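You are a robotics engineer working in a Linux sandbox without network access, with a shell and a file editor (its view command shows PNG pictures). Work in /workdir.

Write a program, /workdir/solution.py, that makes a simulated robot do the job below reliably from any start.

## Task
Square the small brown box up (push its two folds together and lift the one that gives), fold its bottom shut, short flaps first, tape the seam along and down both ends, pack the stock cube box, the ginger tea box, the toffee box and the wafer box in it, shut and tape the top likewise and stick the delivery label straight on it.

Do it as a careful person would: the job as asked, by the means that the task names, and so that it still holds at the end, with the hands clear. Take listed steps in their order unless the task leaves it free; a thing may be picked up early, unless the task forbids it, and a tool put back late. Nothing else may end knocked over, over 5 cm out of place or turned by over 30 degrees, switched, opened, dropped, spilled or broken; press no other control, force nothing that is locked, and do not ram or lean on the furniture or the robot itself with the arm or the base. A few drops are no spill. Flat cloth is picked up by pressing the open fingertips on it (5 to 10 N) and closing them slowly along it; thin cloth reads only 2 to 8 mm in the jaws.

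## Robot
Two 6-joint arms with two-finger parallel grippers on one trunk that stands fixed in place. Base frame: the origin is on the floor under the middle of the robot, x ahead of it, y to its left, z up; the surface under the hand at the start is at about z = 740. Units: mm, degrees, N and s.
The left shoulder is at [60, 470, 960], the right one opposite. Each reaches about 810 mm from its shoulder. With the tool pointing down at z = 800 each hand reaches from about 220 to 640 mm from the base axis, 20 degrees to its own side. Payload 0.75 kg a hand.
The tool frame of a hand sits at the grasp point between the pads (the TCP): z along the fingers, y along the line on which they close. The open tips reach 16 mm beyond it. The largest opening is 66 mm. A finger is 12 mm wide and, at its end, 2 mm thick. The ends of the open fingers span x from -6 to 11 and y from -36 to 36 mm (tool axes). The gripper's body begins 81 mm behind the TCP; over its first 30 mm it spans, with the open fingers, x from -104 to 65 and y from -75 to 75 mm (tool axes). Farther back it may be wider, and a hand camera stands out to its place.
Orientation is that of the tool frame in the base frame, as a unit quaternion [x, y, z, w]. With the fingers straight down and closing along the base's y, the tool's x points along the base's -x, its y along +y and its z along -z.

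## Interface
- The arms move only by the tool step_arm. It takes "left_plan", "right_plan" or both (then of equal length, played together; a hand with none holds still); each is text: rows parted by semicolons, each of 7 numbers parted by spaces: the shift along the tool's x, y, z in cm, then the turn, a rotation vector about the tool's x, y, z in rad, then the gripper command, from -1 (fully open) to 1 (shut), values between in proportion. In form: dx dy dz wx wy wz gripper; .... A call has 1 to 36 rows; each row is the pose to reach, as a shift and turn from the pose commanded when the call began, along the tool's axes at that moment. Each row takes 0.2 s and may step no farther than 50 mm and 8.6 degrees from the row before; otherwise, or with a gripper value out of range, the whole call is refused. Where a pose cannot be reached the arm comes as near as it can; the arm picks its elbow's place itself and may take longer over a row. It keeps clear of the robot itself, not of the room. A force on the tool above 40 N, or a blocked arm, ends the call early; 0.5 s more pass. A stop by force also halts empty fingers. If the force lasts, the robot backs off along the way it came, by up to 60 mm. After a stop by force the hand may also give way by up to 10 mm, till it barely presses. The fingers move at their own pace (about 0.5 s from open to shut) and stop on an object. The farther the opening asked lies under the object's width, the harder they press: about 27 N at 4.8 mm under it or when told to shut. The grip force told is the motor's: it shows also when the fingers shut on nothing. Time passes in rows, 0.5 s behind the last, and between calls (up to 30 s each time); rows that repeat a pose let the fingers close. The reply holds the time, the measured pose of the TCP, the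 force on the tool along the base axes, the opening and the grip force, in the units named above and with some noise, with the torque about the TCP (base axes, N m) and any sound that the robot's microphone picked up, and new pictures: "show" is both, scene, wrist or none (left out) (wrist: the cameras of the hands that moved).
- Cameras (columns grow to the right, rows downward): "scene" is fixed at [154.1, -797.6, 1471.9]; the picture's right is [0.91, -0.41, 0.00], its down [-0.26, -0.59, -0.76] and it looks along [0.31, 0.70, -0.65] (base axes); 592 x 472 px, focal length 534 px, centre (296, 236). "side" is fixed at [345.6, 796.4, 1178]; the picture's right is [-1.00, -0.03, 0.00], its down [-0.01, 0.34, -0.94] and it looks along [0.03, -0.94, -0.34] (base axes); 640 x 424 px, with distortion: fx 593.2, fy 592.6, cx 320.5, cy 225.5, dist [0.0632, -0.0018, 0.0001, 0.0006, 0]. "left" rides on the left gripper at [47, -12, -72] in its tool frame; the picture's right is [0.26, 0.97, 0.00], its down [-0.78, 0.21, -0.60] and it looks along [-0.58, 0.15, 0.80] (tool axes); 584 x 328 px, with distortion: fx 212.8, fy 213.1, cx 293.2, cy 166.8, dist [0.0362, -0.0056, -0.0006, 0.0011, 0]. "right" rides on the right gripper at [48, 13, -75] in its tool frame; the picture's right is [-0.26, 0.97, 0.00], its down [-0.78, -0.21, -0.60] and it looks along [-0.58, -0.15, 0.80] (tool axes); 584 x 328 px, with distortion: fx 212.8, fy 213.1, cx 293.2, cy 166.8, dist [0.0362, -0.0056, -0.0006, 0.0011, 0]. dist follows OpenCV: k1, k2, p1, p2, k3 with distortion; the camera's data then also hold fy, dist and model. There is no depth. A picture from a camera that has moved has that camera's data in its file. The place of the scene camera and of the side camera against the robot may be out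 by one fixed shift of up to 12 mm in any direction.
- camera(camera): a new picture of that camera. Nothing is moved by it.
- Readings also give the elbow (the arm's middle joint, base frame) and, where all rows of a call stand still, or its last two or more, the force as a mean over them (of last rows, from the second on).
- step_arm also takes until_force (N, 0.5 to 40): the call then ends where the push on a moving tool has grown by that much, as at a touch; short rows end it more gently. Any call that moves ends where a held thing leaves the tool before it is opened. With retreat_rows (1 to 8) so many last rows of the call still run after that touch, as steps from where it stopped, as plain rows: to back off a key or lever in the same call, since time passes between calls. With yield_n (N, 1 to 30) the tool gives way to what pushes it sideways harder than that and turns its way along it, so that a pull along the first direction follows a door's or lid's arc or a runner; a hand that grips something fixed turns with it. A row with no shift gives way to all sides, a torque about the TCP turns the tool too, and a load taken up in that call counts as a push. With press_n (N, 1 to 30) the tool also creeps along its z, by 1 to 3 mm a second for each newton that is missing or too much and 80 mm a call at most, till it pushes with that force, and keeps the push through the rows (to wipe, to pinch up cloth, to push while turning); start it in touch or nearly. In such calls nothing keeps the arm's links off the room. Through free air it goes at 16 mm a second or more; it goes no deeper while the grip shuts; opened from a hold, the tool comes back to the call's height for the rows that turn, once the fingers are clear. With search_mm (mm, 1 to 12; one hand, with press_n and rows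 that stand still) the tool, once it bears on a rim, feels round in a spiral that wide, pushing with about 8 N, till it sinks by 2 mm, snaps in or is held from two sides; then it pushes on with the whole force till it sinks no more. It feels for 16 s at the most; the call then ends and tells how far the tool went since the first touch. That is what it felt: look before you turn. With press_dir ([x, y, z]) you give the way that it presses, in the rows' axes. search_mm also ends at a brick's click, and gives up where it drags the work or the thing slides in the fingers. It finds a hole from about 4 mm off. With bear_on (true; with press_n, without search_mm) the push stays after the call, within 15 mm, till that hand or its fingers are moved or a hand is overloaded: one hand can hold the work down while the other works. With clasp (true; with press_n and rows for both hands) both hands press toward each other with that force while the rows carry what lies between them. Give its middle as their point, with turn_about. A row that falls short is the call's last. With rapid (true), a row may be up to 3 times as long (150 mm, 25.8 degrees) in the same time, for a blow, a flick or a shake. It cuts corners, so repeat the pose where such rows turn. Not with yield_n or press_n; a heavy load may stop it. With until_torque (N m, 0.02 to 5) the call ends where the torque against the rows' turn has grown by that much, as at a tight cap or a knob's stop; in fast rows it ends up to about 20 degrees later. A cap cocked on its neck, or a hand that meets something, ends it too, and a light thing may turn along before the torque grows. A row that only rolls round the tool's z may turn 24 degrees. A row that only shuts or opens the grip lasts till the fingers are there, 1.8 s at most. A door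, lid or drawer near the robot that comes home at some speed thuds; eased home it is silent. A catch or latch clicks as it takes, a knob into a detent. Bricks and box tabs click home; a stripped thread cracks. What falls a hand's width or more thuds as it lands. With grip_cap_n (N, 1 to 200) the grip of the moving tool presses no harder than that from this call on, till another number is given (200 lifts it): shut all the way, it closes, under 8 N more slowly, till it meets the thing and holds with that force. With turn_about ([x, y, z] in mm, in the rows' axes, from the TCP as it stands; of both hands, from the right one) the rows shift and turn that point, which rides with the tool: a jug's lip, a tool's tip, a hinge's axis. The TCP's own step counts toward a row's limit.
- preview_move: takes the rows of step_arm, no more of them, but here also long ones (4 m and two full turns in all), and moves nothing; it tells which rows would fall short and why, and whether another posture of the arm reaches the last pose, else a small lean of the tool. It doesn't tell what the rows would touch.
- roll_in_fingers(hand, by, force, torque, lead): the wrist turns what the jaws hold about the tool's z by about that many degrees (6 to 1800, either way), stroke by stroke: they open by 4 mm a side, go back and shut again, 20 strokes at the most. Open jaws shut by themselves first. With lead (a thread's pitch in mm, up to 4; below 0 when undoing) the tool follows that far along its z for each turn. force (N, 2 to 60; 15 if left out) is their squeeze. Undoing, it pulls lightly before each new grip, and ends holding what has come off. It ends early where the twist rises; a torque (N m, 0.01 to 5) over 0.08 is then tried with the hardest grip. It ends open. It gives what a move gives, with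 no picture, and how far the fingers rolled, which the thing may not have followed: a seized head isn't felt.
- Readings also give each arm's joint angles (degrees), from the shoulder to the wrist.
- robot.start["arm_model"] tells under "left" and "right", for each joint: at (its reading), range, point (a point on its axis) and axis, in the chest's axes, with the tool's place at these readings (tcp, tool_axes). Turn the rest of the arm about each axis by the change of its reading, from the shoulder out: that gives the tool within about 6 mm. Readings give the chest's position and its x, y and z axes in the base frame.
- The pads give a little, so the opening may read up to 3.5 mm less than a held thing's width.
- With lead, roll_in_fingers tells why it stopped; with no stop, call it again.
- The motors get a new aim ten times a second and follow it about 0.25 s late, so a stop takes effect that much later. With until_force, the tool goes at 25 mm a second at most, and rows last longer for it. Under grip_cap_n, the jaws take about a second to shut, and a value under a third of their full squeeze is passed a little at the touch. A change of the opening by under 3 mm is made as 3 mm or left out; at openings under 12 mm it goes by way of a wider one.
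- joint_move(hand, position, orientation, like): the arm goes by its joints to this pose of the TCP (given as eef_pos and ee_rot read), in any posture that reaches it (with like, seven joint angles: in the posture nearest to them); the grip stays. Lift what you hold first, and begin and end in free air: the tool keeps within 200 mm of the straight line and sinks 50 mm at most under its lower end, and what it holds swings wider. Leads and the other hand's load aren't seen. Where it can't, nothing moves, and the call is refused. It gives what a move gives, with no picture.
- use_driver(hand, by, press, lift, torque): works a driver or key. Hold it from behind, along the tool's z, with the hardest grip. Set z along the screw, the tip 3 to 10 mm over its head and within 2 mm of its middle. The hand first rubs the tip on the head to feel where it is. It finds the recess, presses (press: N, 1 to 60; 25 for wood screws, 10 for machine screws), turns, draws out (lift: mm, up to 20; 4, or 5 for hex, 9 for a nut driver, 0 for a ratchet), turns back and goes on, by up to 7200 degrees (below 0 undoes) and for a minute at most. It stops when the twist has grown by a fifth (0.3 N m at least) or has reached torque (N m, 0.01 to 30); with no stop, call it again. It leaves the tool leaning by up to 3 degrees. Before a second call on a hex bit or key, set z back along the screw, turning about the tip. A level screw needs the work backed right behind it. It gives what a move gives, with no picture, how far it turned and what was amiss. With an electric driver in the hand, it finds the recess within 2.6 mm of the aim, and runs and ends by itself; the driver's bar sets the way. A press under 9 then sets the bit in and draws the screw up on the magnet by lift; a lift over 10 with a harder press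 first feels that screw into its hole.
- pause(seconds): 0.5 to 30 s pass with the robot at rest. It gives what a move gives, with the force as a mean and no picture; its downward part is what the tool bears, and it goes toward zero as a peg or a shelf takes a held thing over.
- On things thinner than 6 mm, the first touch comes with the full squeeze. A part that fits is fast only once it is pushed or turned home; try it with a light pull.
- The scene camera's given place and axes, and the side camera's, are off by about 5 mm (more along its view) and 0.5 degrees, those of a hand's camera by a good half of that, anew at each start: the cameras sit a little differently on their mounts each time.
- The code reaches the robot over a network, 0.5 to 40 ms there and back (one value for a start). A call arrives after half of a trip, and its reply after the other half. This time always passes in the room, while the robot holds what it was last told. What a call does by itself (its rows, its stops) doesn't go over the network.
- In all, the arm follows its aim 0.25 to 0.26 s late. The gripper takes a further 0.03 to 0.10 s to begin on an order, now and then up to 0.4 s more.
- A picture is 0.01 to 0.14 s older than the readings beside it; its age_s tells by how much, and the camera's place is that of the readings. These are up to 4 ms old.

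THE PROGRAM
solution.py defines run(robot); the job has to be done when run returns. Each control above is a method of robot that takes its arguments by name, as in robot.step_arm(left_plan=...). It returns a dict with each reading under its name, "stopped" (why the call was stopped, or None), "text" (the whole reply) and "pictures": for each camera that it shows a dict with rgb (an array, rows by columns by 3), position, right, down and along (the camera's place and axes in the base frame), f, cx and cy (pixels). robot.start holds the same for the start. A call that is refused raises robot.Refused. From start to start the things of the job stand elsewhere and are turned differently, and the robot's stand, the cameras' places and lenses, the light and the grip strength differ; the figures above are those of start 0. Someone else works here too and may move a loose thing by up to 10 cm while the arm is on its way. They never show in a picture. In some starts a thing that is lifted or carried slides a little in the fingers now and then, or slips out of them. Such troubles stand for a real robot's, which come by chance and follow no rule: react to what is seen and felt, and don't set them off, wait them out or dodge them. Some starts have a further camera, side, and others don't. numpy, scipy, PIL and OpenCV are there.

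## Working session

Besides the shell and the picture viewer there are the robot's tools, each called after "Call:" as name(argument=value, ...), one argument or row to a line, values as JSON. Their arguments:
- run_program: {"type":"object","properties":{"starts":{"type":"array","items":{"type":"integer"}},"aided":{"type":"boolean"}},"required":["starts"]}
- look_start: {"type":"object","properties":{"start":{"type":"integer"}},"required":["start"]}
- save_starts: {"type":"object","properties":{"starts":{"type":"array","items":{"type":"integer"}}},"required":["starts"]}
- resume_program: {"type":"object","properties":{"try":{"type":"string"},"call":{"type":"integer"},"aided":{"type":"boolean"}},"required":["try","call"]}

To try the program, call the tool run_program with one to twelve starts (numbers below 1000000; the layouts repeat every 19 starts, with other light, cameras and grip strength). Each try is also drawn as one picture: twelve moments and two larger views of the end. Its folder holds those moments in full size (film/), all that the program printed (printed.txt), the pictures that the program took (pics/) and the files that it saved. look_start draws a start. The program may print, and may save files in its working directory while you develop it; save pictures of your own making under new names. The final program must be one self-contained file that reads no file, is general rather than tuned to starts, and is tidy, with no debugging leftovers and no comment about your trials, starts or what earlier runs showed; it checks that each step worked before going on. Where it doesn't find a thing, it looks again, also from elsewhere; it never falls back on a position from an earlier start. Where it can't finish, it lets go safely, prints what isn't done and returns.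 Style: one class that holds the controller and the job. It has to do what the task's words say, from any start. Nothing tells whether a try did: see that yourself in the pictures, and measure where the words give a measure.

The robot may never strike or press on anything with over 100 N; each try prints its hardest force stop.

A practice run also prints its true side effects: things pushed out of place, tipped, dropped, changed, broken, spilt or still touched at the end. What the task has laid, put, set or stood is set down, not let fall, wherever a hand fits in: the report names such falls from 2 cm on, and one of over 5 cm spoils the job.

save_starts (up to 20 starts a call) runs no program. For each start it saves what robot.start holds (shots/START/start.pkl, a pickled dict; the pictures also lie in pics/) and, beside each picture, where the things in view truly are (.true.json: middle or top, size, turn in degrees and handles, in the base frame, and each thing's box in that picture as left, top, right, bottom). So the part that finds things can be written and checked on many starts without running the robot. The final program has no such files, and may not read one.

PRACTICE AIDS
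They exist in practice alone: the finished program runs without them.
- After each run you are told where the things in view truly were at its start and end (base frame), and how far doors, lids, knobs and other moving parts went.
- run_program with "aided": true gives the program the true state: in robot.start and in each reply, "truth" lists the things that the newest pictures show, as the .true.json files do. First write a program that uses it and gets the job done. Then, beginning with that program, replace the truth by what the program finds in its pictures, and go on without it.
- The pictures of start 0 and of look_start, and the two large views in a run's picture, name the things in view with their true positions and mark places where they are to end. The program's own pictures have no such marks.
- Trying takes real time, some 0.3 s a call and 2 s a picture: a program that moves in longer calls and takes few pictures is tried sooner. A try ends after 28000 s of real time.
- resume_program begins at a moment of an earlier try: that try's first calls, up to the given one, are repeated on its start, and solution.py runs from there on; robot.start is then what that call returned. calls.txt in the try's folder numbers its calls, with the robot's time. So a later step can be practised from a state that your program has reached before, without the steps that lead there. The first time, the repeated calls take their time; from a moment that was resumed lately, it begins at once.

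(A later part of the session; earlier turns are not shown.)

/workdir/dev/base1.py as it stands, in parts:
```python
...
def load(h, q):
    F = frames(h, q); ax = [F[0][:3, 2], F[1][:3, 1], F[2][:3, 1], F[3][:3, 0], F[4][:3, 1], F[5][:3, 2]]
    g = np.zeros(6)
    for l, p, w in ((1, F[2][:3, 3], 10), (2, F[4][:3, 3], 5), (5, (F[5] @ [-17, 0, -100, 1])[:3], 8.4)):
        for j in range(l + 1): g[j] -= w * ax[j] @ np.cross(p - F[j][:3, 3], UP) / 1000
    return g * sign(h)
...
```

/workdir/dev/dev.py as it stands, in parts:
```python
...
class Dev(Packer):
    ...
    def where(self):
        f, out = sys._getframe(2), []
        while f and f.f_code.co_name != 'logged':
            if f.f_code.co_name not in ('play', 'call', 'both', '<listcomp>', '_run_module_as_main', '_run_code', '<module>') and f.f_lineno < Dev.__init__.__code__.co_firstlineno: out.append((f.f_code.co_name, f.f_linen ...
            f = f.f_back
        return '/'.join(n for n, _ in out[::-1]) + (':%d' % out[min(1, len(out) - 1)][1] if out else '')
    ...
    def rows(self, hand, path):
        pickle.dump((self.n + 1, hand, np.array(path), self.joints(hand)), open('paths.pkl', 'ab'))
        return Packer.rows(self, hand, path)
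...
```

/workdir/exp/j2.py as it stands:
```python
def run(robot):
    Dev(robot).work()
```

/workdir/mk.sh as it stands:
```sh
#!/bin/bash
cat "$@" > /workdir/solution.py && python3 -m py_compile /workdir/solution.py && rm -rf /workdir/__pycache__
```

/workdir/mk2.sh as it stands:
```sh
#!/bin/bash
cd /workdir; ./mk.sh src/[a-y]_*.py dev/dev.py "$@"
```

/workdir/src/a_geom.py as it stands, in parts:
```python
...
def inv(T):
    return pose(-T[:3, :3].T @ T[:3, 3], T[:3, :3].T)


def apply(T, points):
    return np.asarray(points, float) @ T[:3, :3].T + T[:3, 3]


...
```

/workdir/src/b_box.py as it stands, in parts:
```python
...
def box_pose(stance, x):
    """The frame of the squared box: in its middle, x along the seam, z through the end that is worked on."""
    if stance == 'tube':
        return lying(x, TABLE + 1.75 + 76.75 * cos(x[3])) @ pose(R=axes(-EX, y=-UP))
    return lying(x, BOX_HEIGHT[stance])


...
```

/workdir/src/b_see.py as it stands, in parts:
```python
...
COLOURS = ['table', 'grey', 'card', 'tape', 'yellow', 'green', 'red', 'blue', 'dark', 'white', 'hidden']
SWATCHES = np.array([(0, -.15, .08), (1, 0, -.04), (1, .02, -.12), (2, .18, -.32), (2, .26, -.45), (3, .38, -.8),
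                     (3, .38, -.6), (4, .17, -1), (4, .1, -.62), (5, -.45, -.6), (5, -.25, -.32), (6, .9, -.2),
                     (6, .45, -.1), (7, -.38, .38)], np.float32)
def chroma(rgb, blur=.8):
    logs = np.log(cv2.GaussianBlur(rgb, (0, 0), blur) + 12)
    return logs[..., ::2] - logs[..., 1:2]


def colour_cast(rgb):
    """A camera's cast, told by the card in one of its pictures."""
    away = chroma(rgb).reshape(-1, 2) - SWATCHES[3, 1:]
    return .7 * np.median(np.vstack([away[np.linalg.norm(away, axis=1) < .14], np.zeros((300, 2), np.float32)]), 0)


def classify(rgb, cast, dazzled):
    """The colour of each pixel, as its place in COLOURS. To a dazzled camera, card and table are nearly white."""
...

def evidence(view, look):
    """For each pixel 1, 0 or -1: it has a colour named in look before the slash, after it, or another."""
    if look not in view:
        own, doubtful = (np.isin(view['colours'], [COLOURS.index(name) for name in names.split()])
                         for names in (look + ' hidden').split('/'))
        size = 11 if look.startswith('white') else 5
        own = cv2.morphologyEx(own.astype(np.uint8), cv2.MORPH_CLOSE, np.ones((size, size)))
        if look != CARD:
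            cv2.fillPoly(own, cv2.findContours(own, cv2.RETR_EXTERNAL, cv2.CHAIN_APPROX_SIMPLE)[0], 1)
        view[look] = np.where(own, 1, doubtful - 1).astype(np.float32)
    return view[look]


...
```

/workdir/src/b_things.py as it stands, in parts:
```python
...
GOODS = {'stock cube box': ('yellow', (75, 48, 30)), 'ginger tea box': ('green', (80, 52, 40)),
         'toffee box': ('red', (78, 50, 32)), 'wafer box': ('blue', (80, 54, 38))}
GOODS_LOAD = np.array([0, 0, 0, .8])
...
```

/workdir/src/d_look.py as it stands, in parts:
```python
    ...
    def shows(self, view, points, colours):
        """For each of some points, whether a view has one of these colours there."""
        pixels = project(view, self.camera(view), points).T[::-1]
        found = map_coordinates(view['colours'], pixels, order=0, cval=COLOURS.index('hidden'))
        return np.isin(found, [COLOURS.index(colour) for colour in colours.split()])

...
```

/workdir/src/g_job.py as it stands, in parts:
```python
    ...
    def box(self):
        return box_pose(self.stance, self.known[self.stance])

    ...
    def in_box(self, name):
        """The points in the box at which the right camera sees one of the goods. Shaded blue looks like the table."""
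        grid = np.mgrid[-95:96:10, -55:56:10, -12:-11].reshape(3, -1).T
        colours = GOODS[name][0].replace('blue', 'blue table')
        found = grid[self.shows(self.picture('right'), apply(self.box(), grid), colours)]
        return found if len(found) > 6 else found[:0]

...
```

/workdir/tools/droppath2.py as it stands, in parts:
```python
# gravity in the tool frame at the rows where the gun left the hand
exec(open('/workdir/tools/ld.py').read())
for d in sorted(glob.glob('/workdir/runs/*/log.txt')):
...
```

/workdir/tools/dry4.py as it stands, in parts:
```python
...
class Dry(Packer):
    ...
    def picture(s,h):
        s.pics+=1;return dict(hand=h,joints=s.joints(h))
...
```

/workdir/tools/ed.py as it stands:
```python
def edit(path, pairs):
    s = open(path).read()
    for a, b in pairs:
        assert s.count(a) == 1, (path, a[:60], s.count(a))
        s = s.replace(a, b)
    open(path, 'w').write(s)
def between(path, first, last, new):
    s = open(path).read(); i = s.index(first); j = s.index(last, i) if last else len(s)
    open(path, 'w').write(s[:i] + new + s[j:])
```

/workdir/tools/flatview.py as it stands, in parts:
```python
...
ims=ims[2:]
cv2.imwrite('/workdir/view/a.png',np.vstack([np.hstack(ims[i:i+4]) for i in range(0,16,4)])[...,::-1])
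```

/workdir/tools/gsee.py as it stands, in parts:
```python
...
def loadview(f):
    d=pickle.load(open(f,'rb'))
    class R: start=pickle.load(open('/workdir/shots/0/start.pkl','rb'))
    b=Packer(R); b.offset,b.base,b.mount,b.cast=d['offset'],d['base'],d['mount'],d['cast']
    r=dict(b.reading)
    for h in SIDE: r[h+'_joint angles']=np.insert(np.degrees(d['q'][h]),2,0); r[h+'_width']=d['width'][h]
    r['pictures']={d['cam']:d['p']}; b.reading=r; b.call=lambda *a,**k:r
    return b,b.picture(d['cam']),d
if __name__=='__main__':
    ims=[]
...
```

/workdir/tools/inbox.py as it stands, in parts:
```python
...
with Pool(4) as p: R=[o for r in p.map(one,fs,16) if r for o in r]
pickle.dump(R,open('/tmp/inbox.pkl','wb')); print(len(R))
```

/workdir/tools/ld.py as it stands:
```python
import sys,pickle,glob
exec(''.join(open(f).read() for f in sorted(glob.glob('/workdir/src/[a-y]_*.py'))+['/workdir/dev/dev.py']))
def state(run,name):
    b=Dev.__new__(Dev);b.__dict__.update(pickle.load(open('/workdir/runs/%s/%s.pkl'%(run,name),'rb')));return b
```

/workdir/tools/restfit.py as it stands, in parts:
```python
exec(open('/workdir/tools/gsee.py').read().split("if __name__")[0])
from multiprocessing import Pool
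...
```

```bash
cd /workdir && cat > /tmp/c.py <<'EOF'
exec(open('/workdir/tools/ld.py').read())
R=pickle.load(open('/tmp/inbox.pkl','rb')); H=COLOURS.index('hidden')
for gain in (1,.5):
    print('gain',gain)
    for name in GOODS:
        cs=[COLOURS.index(c) for c in GOODS[name][0].replace('blue','blue table').split()]
        tests={'now':lambda c,l:np.isin(c,cs)}
        if name=='wafer box':
            for th in (.1,.15,.2,.25,.3): tests['B-R>%.2f'%th]=lambda c,l,th=th:(c!=H)&(l[:,2]-l[:,0]>th)
        for k,t in tests.items():
            # only the last one put in counts as present: the others may be hidden by the fingers
            pres=[];absn=[];seen=set()
            for f,g,c,l,ins,cast in R:
                if g!=gain: continue
                n=t(c,l).sum(); key=(f.split('/')[0],name)
                if name in ins:
                    if key not in seen: pres.append(n)
                    seen.add(key)
                elif key not in seen: absn.append(n)
            print('  %-15s %-9s present'%(name,k),len(pres),sorted(map(int,pres))[:8],'absent',len(absn),sorted(map(int,absn))[-8:])
EOF
python3 /tmp/c.py
```

```text
gain 1
  stock cube box  now       present 89 [13, 13, 14, 14, 15, 15, 15, 16] absent 4 [0, 0, 0, 0]
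  ginger tea box  now       present 87 [29, 35, 36, 36, 36, 36, 36, 36] absent 96 [0, 0, 0, 0, 0, 0, 0, 0]
  toffee box      now       present 86 [26, 27, 27, 27, 28, 28, 28, 28] absent 197 [1, 1, 1, 1, 1, 1, 1, 1]
  wafer box       now       present 85 [25, 26, 26, 26, 27, 28, 28, 28] absent 287 [0, 0, 0, 0, 0, 0, 0, 0]
  wafer box       B-R>0.10  present 85 [28, 28, 29, 29, 29, 29, 30, 30] absent 287 [0, 0, 0, 0, 0, 0, 0, 0]
  wafer box       B-R>0.15  present 85 [27, 28, 28, 28, 28, 28, 28, 28] absent 287 [0, 0, 0, 0, 0, 0, 0, 0]
  wafer box       B-R>0.20  present 85 [25, 26, 26, 27, 27, 27, 28, 28] absent 287 [0, 0, 0, 0, 0, 0, 0, 0]
  wafer box       B-R>0.25  present 85 [20, 23, 23, 24, 24, 24, 25, 25] absent 287 [0, 0, 0, 0, 0, 0, 0, 0]
  wafer box       B-R>0.30  present 85 [18, 21, 22, 22, 22, 23, 23, 23] absent 287 [0, 0, 0, 0, 0, 0, 0, 0]
gain 0.5
  stock cube box  now       present 89 [11, 14, 15, 15, 16, 16, 16, 16] absent 4 [0, 0, 0, 0]
  ginger tea box  now       present 87 [29, 34, 35, 35, 35, 35, 36, 36] absent 96 [0, 0, 0, 0, 0, 0, 0, 0]
  toffee box      now       present 86 [26, 26, 27, 27, 27, 27, 28, 29] absent 197 [0, 0, 0, 0, 0, 0, 0, 0]
  wafer box       now       present 85 [16, 18, 19, 22, 22, 23, 24, 24] absent 287 [0, 0, 0, 0, 0, 0, 0, 0]
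  wafer box       B-R>0.10  present 85 [28, 28, 28, 28, 29, 29, 30, 30] absent 287 [0, 0, 0, 0, 0, 0, 0, 0]
  wafer box       B-R>0.15  present 85 [26, 27, 28, 28, 28, 28, 28, 28] absent 287 [0, 0, 0, 0, 0, 0, 0, 0]
  wafer box       B-R>0.20  present 85 [24, 25, 26, 26, 26, 26, 26, 26] absent 287 [0, 0, 0, 0, 0, 0, 0, 0]
  wafer box       B-R>0.25  present 85 [20, 22, 23, 23, 23, 23, 23, 24] absent 287 [0, 0, 0, 0, 0, 0, 0, 0]
  wafer box       B-R>0.30  present 85 [12, 20, 21, 21, 22, 22, 23, 23] absent 287 [0, 0, 0, 0, 0, 0, 0, 0]
```

```bash
cd /workdir && cat > /tmp/c.py <<'EOF'
exec(open('/workdir/tools/ld.py').read())
import matplotlib; matplotlib.use('Agg'); import matplotlib.pyplot as plt
R=pickle.load(open('/tmp/inbox.pkl','rb')); H=COLOURS.index('hidden')
fig,ax=plt.subplots(1,2,figsize=(13,6.5))
for a,gain in zip(ax,(1,.5)):
    L=np.vstack([np.c_[l[c!=H],np.tile(cast,((c!=H).sum(),1))] for f,g,c,l,ins,cast in R if g==gain])[::3]
    a.scatter(L[:,0]-L[:,1]-L[:,3],L[:,2]-L[:,1]-L[:,4],c=np.clip((np.exp(L[:,:3])-12)/255/gain,0,1),s=2)
    for s in SWATCHES: a.text(s[1],s[2],'+'+COLOURS[int(s[0])])
plt.tight_layout(); plt.savefig('view/a.png',dpi=90)
EOF
python3 /tmp/c.py
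```

```text
Traceback (most recent call last):
  File "/tmp/c.py", line 2, in <module>
    import matplotlib; matplotlib.use('Agg'); import matplotlib.pyplot as plt
    ^^^^^^^^^^^^^^^^^
ModuleNotFoundError: No module named 'matplotlib'
```

```bash
cd /workdir && cat > /tmp/c.py <<'EOF'
exec(open('/workdir/tools/ld.py').read())
R=pickle.load(open('/tmp/inbox.pkl','rb')); H=COLOURS.index('hidden'); ims=[]
P=lambda u,v:(int((u+.8)*300),int((.8-v)*270))
for gain in (1,.5):
    im=np.full((620,660,3),255,np.uint8)
    L=np.vstack([np.c_[l[c!=H],np.tile(cast,((c!=H).sum(),1))] for f,g,c,l,ins,cast in R if g==gain])[::2]
    for l in L:
        x,y=P(l[0]-l[1]-l[3],l[2]-l[1]-l[4])
        if 0<=x<660 and 0<=y<620: im[y,x]=np.clip((np.exp(l[:3])-12)/gain,0,255)[::-1]
    for s in SWATCHES: cv2.circle(im,P(s[1],s[2]),3,(255,0,255),-1); cv2.putText(im,COLOURS[int(s[0])],P(s[1]+.02,s[2]),0,.4,(255,0,255))
    ims.append(im)
cv2.imwrite('view/a.png',np.hstack(ims))
EOF
python3 /tmp/c.py
```

```text
(no output)
```

View /workdir/view/a.png

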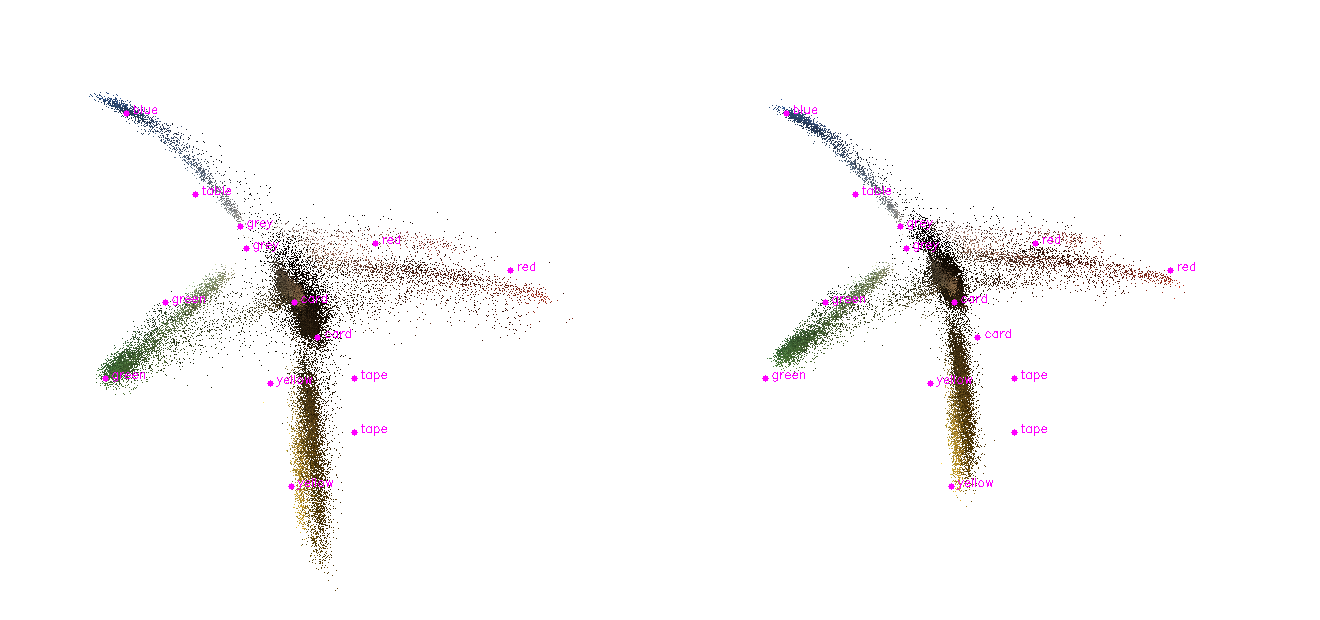

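```bash
cd /workdir && python3 - <<'EOF'
exec(open('tools/ed.py').read())
edit('src/g_job.py',[('''        """The points in the box at which the right camera sees one of the goods. Shaded blue looks like the table."""
        grid = np.mgrid[-95:96:10, -55:56:10, -12:-11].reshape(3, -1).T
        colours = GOODS[name][0].replace('blue', 'blue table')
        found = grid[self.shows(self.picture('right'), apply(self.box(), grid), colours)]
''','''        """The points in the box at which the right camera sees one of the goods."""
        grid, view = np.mgrid[-95:96:10, -55:56:10, -12:-11].reshape(3, -1).T, self.picture('right')
        allow_for_shade(view, GOODS[name][0], self.cast['right'])
        found = grid[self.shows(view, apply(self.box(), grid), GOODS[name][0])]
''')])
edit('src/b_see.py',[('''def evidence(view, look):''','''def allow_for_shade(view, colour, cast):
    """Gives a colour to all pixels that have at least half its hue, however dark: so it looks inside the box."""
    card, own = (SWATCHES[SWATCHES[:, 0] == COLOURS.index(name)][0, 1:] + cast for name in ('card', colour))
    away = np.linalg.norm(np.dstack(view['layers'][:2]) - .9 * own - .1 * card, axis=2) / math.dist(own, card)
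    view['colours'][(away < .38) & (view['colours'] != COLOURS.index('hidden'))] = COLOURS.index(colour)


def evidence(view, look):''')])
EOF
cat > tools/inbox.py <<'EOF'
exec(open('/workdir/tools/gsee.py').read().split("if __name__")[0])
from multiprocessing import Pool
def one(f):
    d=pickle.load(open(f,'rb'))
    if 'in_box' not in d.get('where','') or not d.get('truth'): return None
    out=[]
    for gain,lift in ((1,0),(.5,0),(.6,12)):
        b,v,d=loadview(f); d['p']['rgb'][:]=d['p']['rgb']*gain+lift; v=b.picture('right')
        B=box_pose('upright',d['known']['upright']); grid=apply(B,np.mgrid[-95:96:10,-55:56:10,-12:-11].reshape(3,-1).T); n={}
        for name in GOODS:
            w=dict(v,colours=v['colours'].copy()); allow_for_shade(w,GOODS[name][0],b.cast['right'])
            n[name]=int(b.shows(v,grid,GOODS[name][0].replace('blue','blue table')).sum()),int(b.shows(w,grid,GOODS[name][0]).sum())
        inside={t['name'] for t in d['truth'] if t['name'] in GOODS and (np.abs(apply(inv(B),t['centre'])[:2])<[110,75]).all()}
        out.append((f[14:],gain,n,inside))
    return out
fs=[f for f in sorted(glob.glob('/workdir/runs/*/*.pk')) if f[14:17]>='079']
with Pool(4) as p: R=[o for r in p.map(one,fs,16) if r for o in r]
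for gain in (1,.5,.6):
    print('gain',gain)
    for name in GOODS:
        for k in (0,1):
            pres=[];absn=[];seen=set()
            for f,g,n,ins in R:
                if g!=gain: continue
                key=f.split('/')[0]
                if name in ins:
                    if key not in seen: pres.append(n[name][k])
                    seen.add(key)
                elif key not in seen: absn.append(n[name][k])
            print('  %-15s %s present'%(name,('old','new')[k]),sorted(pres)[:6],'absent',len(absn),sorted(absn)[-4:])
EOF
time python3 tools/inbox.py
cat > /tmp/c.py <<'EOF'
exec(open('/workdir/tools/ld.py').read())
first=cv2.imread(sorted(glob.glob('runs/110_start267/pics/*_right.png'))[1])[...,::-1].astype(np.float32); cast=colour_cast(first); rows=[]
for n in (391,432,437):
    im=cv2.imread('runs/110_start267/pics/%d_right.png'%n)[...,::-1].astype(np.float32); o=[im]
    for col in ('blue','yellow'):
        v=dict(colours=classify(im,cast,False),layers=cv2.split(chroma(im,.4))); allow_for_shade(v,col,cast)
        o.append(np.where((v['colours']==COLOURS.index(col))[...,None],[255,0,255],im))
    rows.append(np.hstack(o))
cv2.imwrite('view/a.png',cv2.resize(np.vstack(rows)[...,::-1].astype(np.uint8),None,fx=.7,fy=.7,interpolation=cv2.INTER_AREA))
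EOF
python3 /tmp/c.py
```

```text
gain 1
  stock cube box  old present [13, 13, 14, 14, 15, 15] absent 4 [0, 0, 0, 0]
  stock cube box  new present [25, 26, 27, 28, 28, 28] absent 4 [0, 0, 0, 0]
  ginger tea box  old present [29, 35, 36, 36, 36, 36] absent 96 [0, 0, 0, 0]
  ginger tea box  new present [29, 35, 36, 36, 36, 36] absent 96 [0, 0, 0, 0]
  toffee box      old present [26, 27, 27, 27, 28, 28] absent 197 [1, 1, 1, 1]
  toffee box      new present [26, 27, 27, 27, 28, 28] absent 197 [1, 1, 1, 1]
  wafer box       old present [25, 26, 26, 26, 27, 28] absent 287 [0, 0, 0, 0]
  wafer box       new present [25, 28, 29, 29, 29, 29] absent 287 [0, 0, 0, 0]
gain 0.5
  stock cube box  old present [11, 14, 15, 15, 16, 16] absent 4 [0, 0, 0, 0]
  stock cube box  new present [14, 15, 16, 16, 17, 18] absent 4 [0, 0, 0, 0]
  ginger tea box  old present [29, 34, 35, 35, 35, 35] absent 96 [0, 0, 0, 0]
  ginger tea box  new present [29, 34, 35, 35, 35, 35] absent 96 [0, 0, 0, 0]
  toffee box      old present [26, 26, 27, 27, 27, 27] absent 197 [0, 0, 0, 0]
  toffee box      new present [26, 26, 27, 27, 27, 27] absent 197 [0, 0, 0, 0]
  wafer box       old present [16, 18, 19, 22, 22, 23] absent 287 [0, 0, 0, 0]
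  wafer box       new present [25, 28, 29, 29, 29, 29] absent 287 [0, 0, 0, 0]
gain 0.6
  stock cube box  old present [3, 4, 4, 5, 7, 7] absent 4 [0, 0, 0, 0]
  stock cube box  new present [3, 4, 4, 5, 7, 7] absent 4 [0, 0, 0, 0]
  ginger tea box  old present [28, 28, 33, 33, 34, 34] absent 96 [0, 0, 0, 0]
  ginger tea box  new present [28, 28, 33, 33, 34, 34] absent 96 [0, 0, 0, 0]
  toffee box      old present [25, 25, 26, 26, 27, 27] absent 197 [0, 0, 0, 0]
  toffee box      new present [25, 25, 26, 26, 27, 27] absent 197 [0, 0, 0, 0]
  wafer box       old present [20, 20, 21, 22, 23, 23] absent 287 [0, 0, 0, 0]
  wafer box       new present [25, 28, 28, 28, 28, 29] absent 287 [0, 0, 0, 0]
real	2m4.248s
user	4m2.671s
sys	0m1.607s
```

View /workdir/view/a.png

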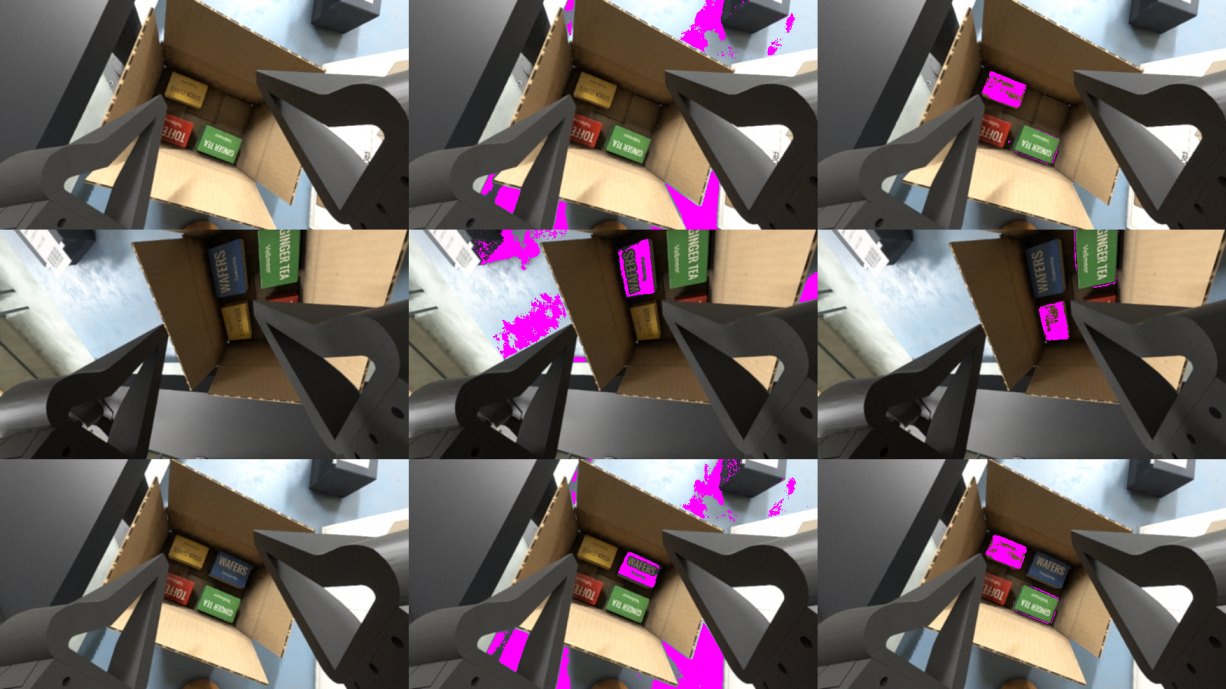

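```bash
cd /workdir; python3 tools/tapesheet.py 110 266 268 269 270 271 272 273 274 275 276 277
```

```text
(no output)
```

View /workdir/view/tape_110_0.png

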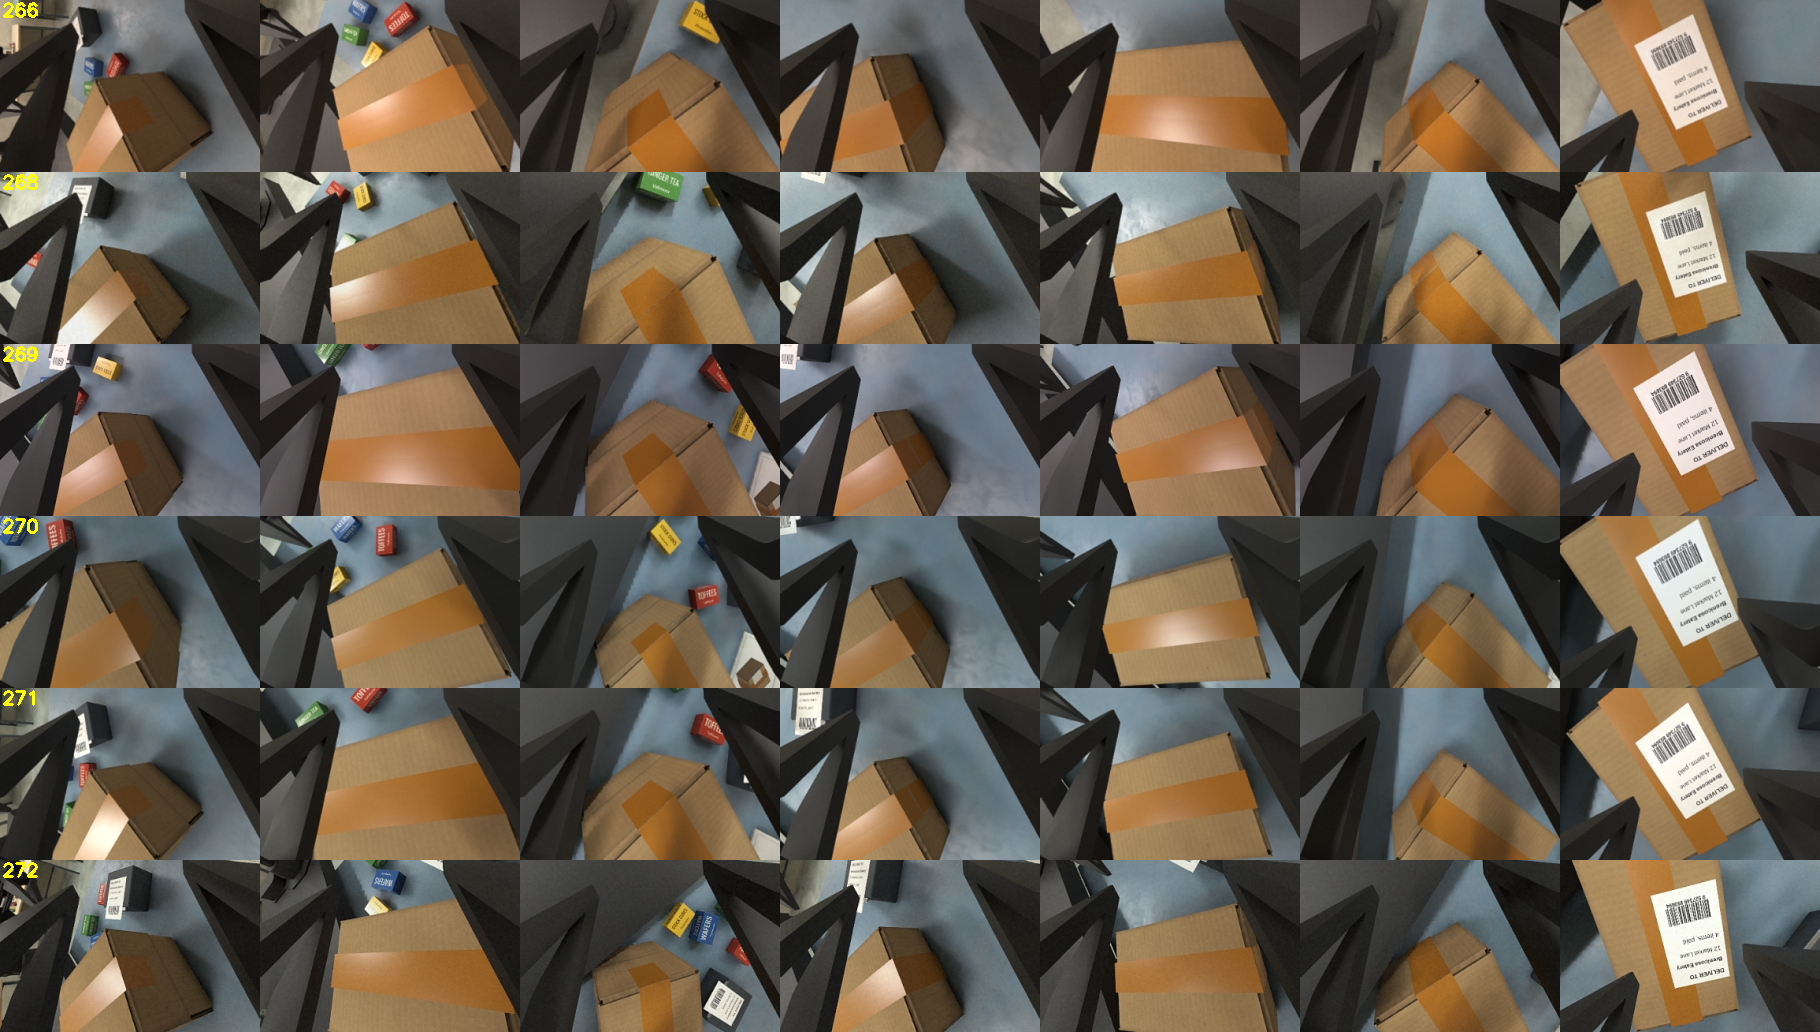

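View /workdir/view/tape_110_1.png

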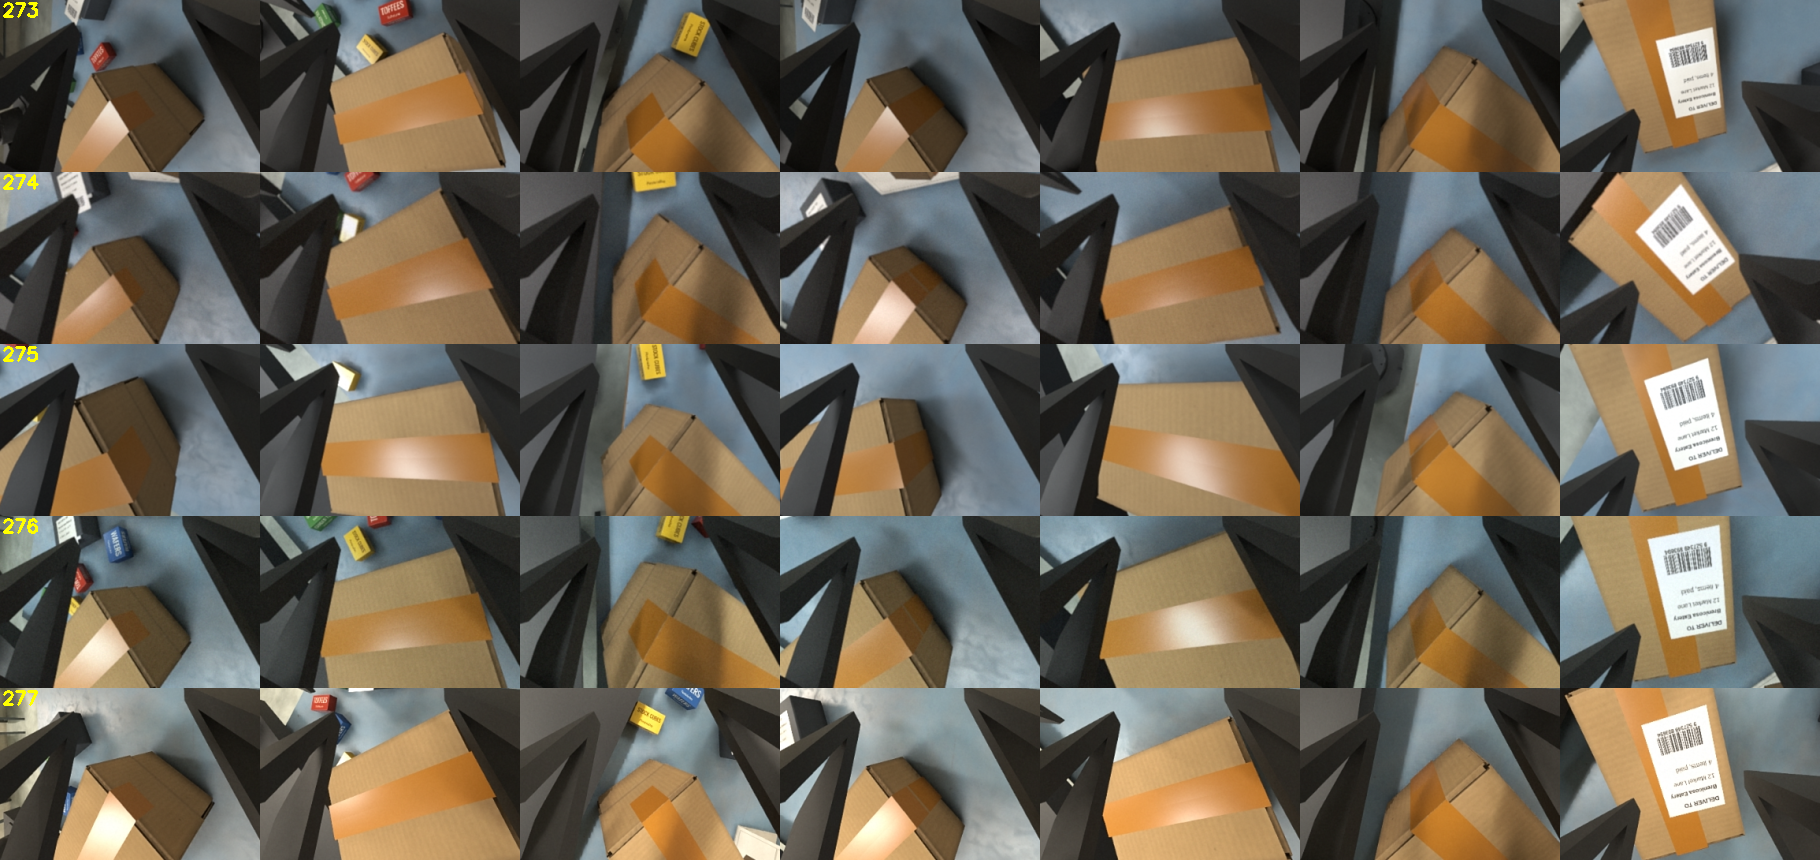

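```bash
cd /workdir; ./mk2.sh exp/j2.py
```

```text
(no output)
```

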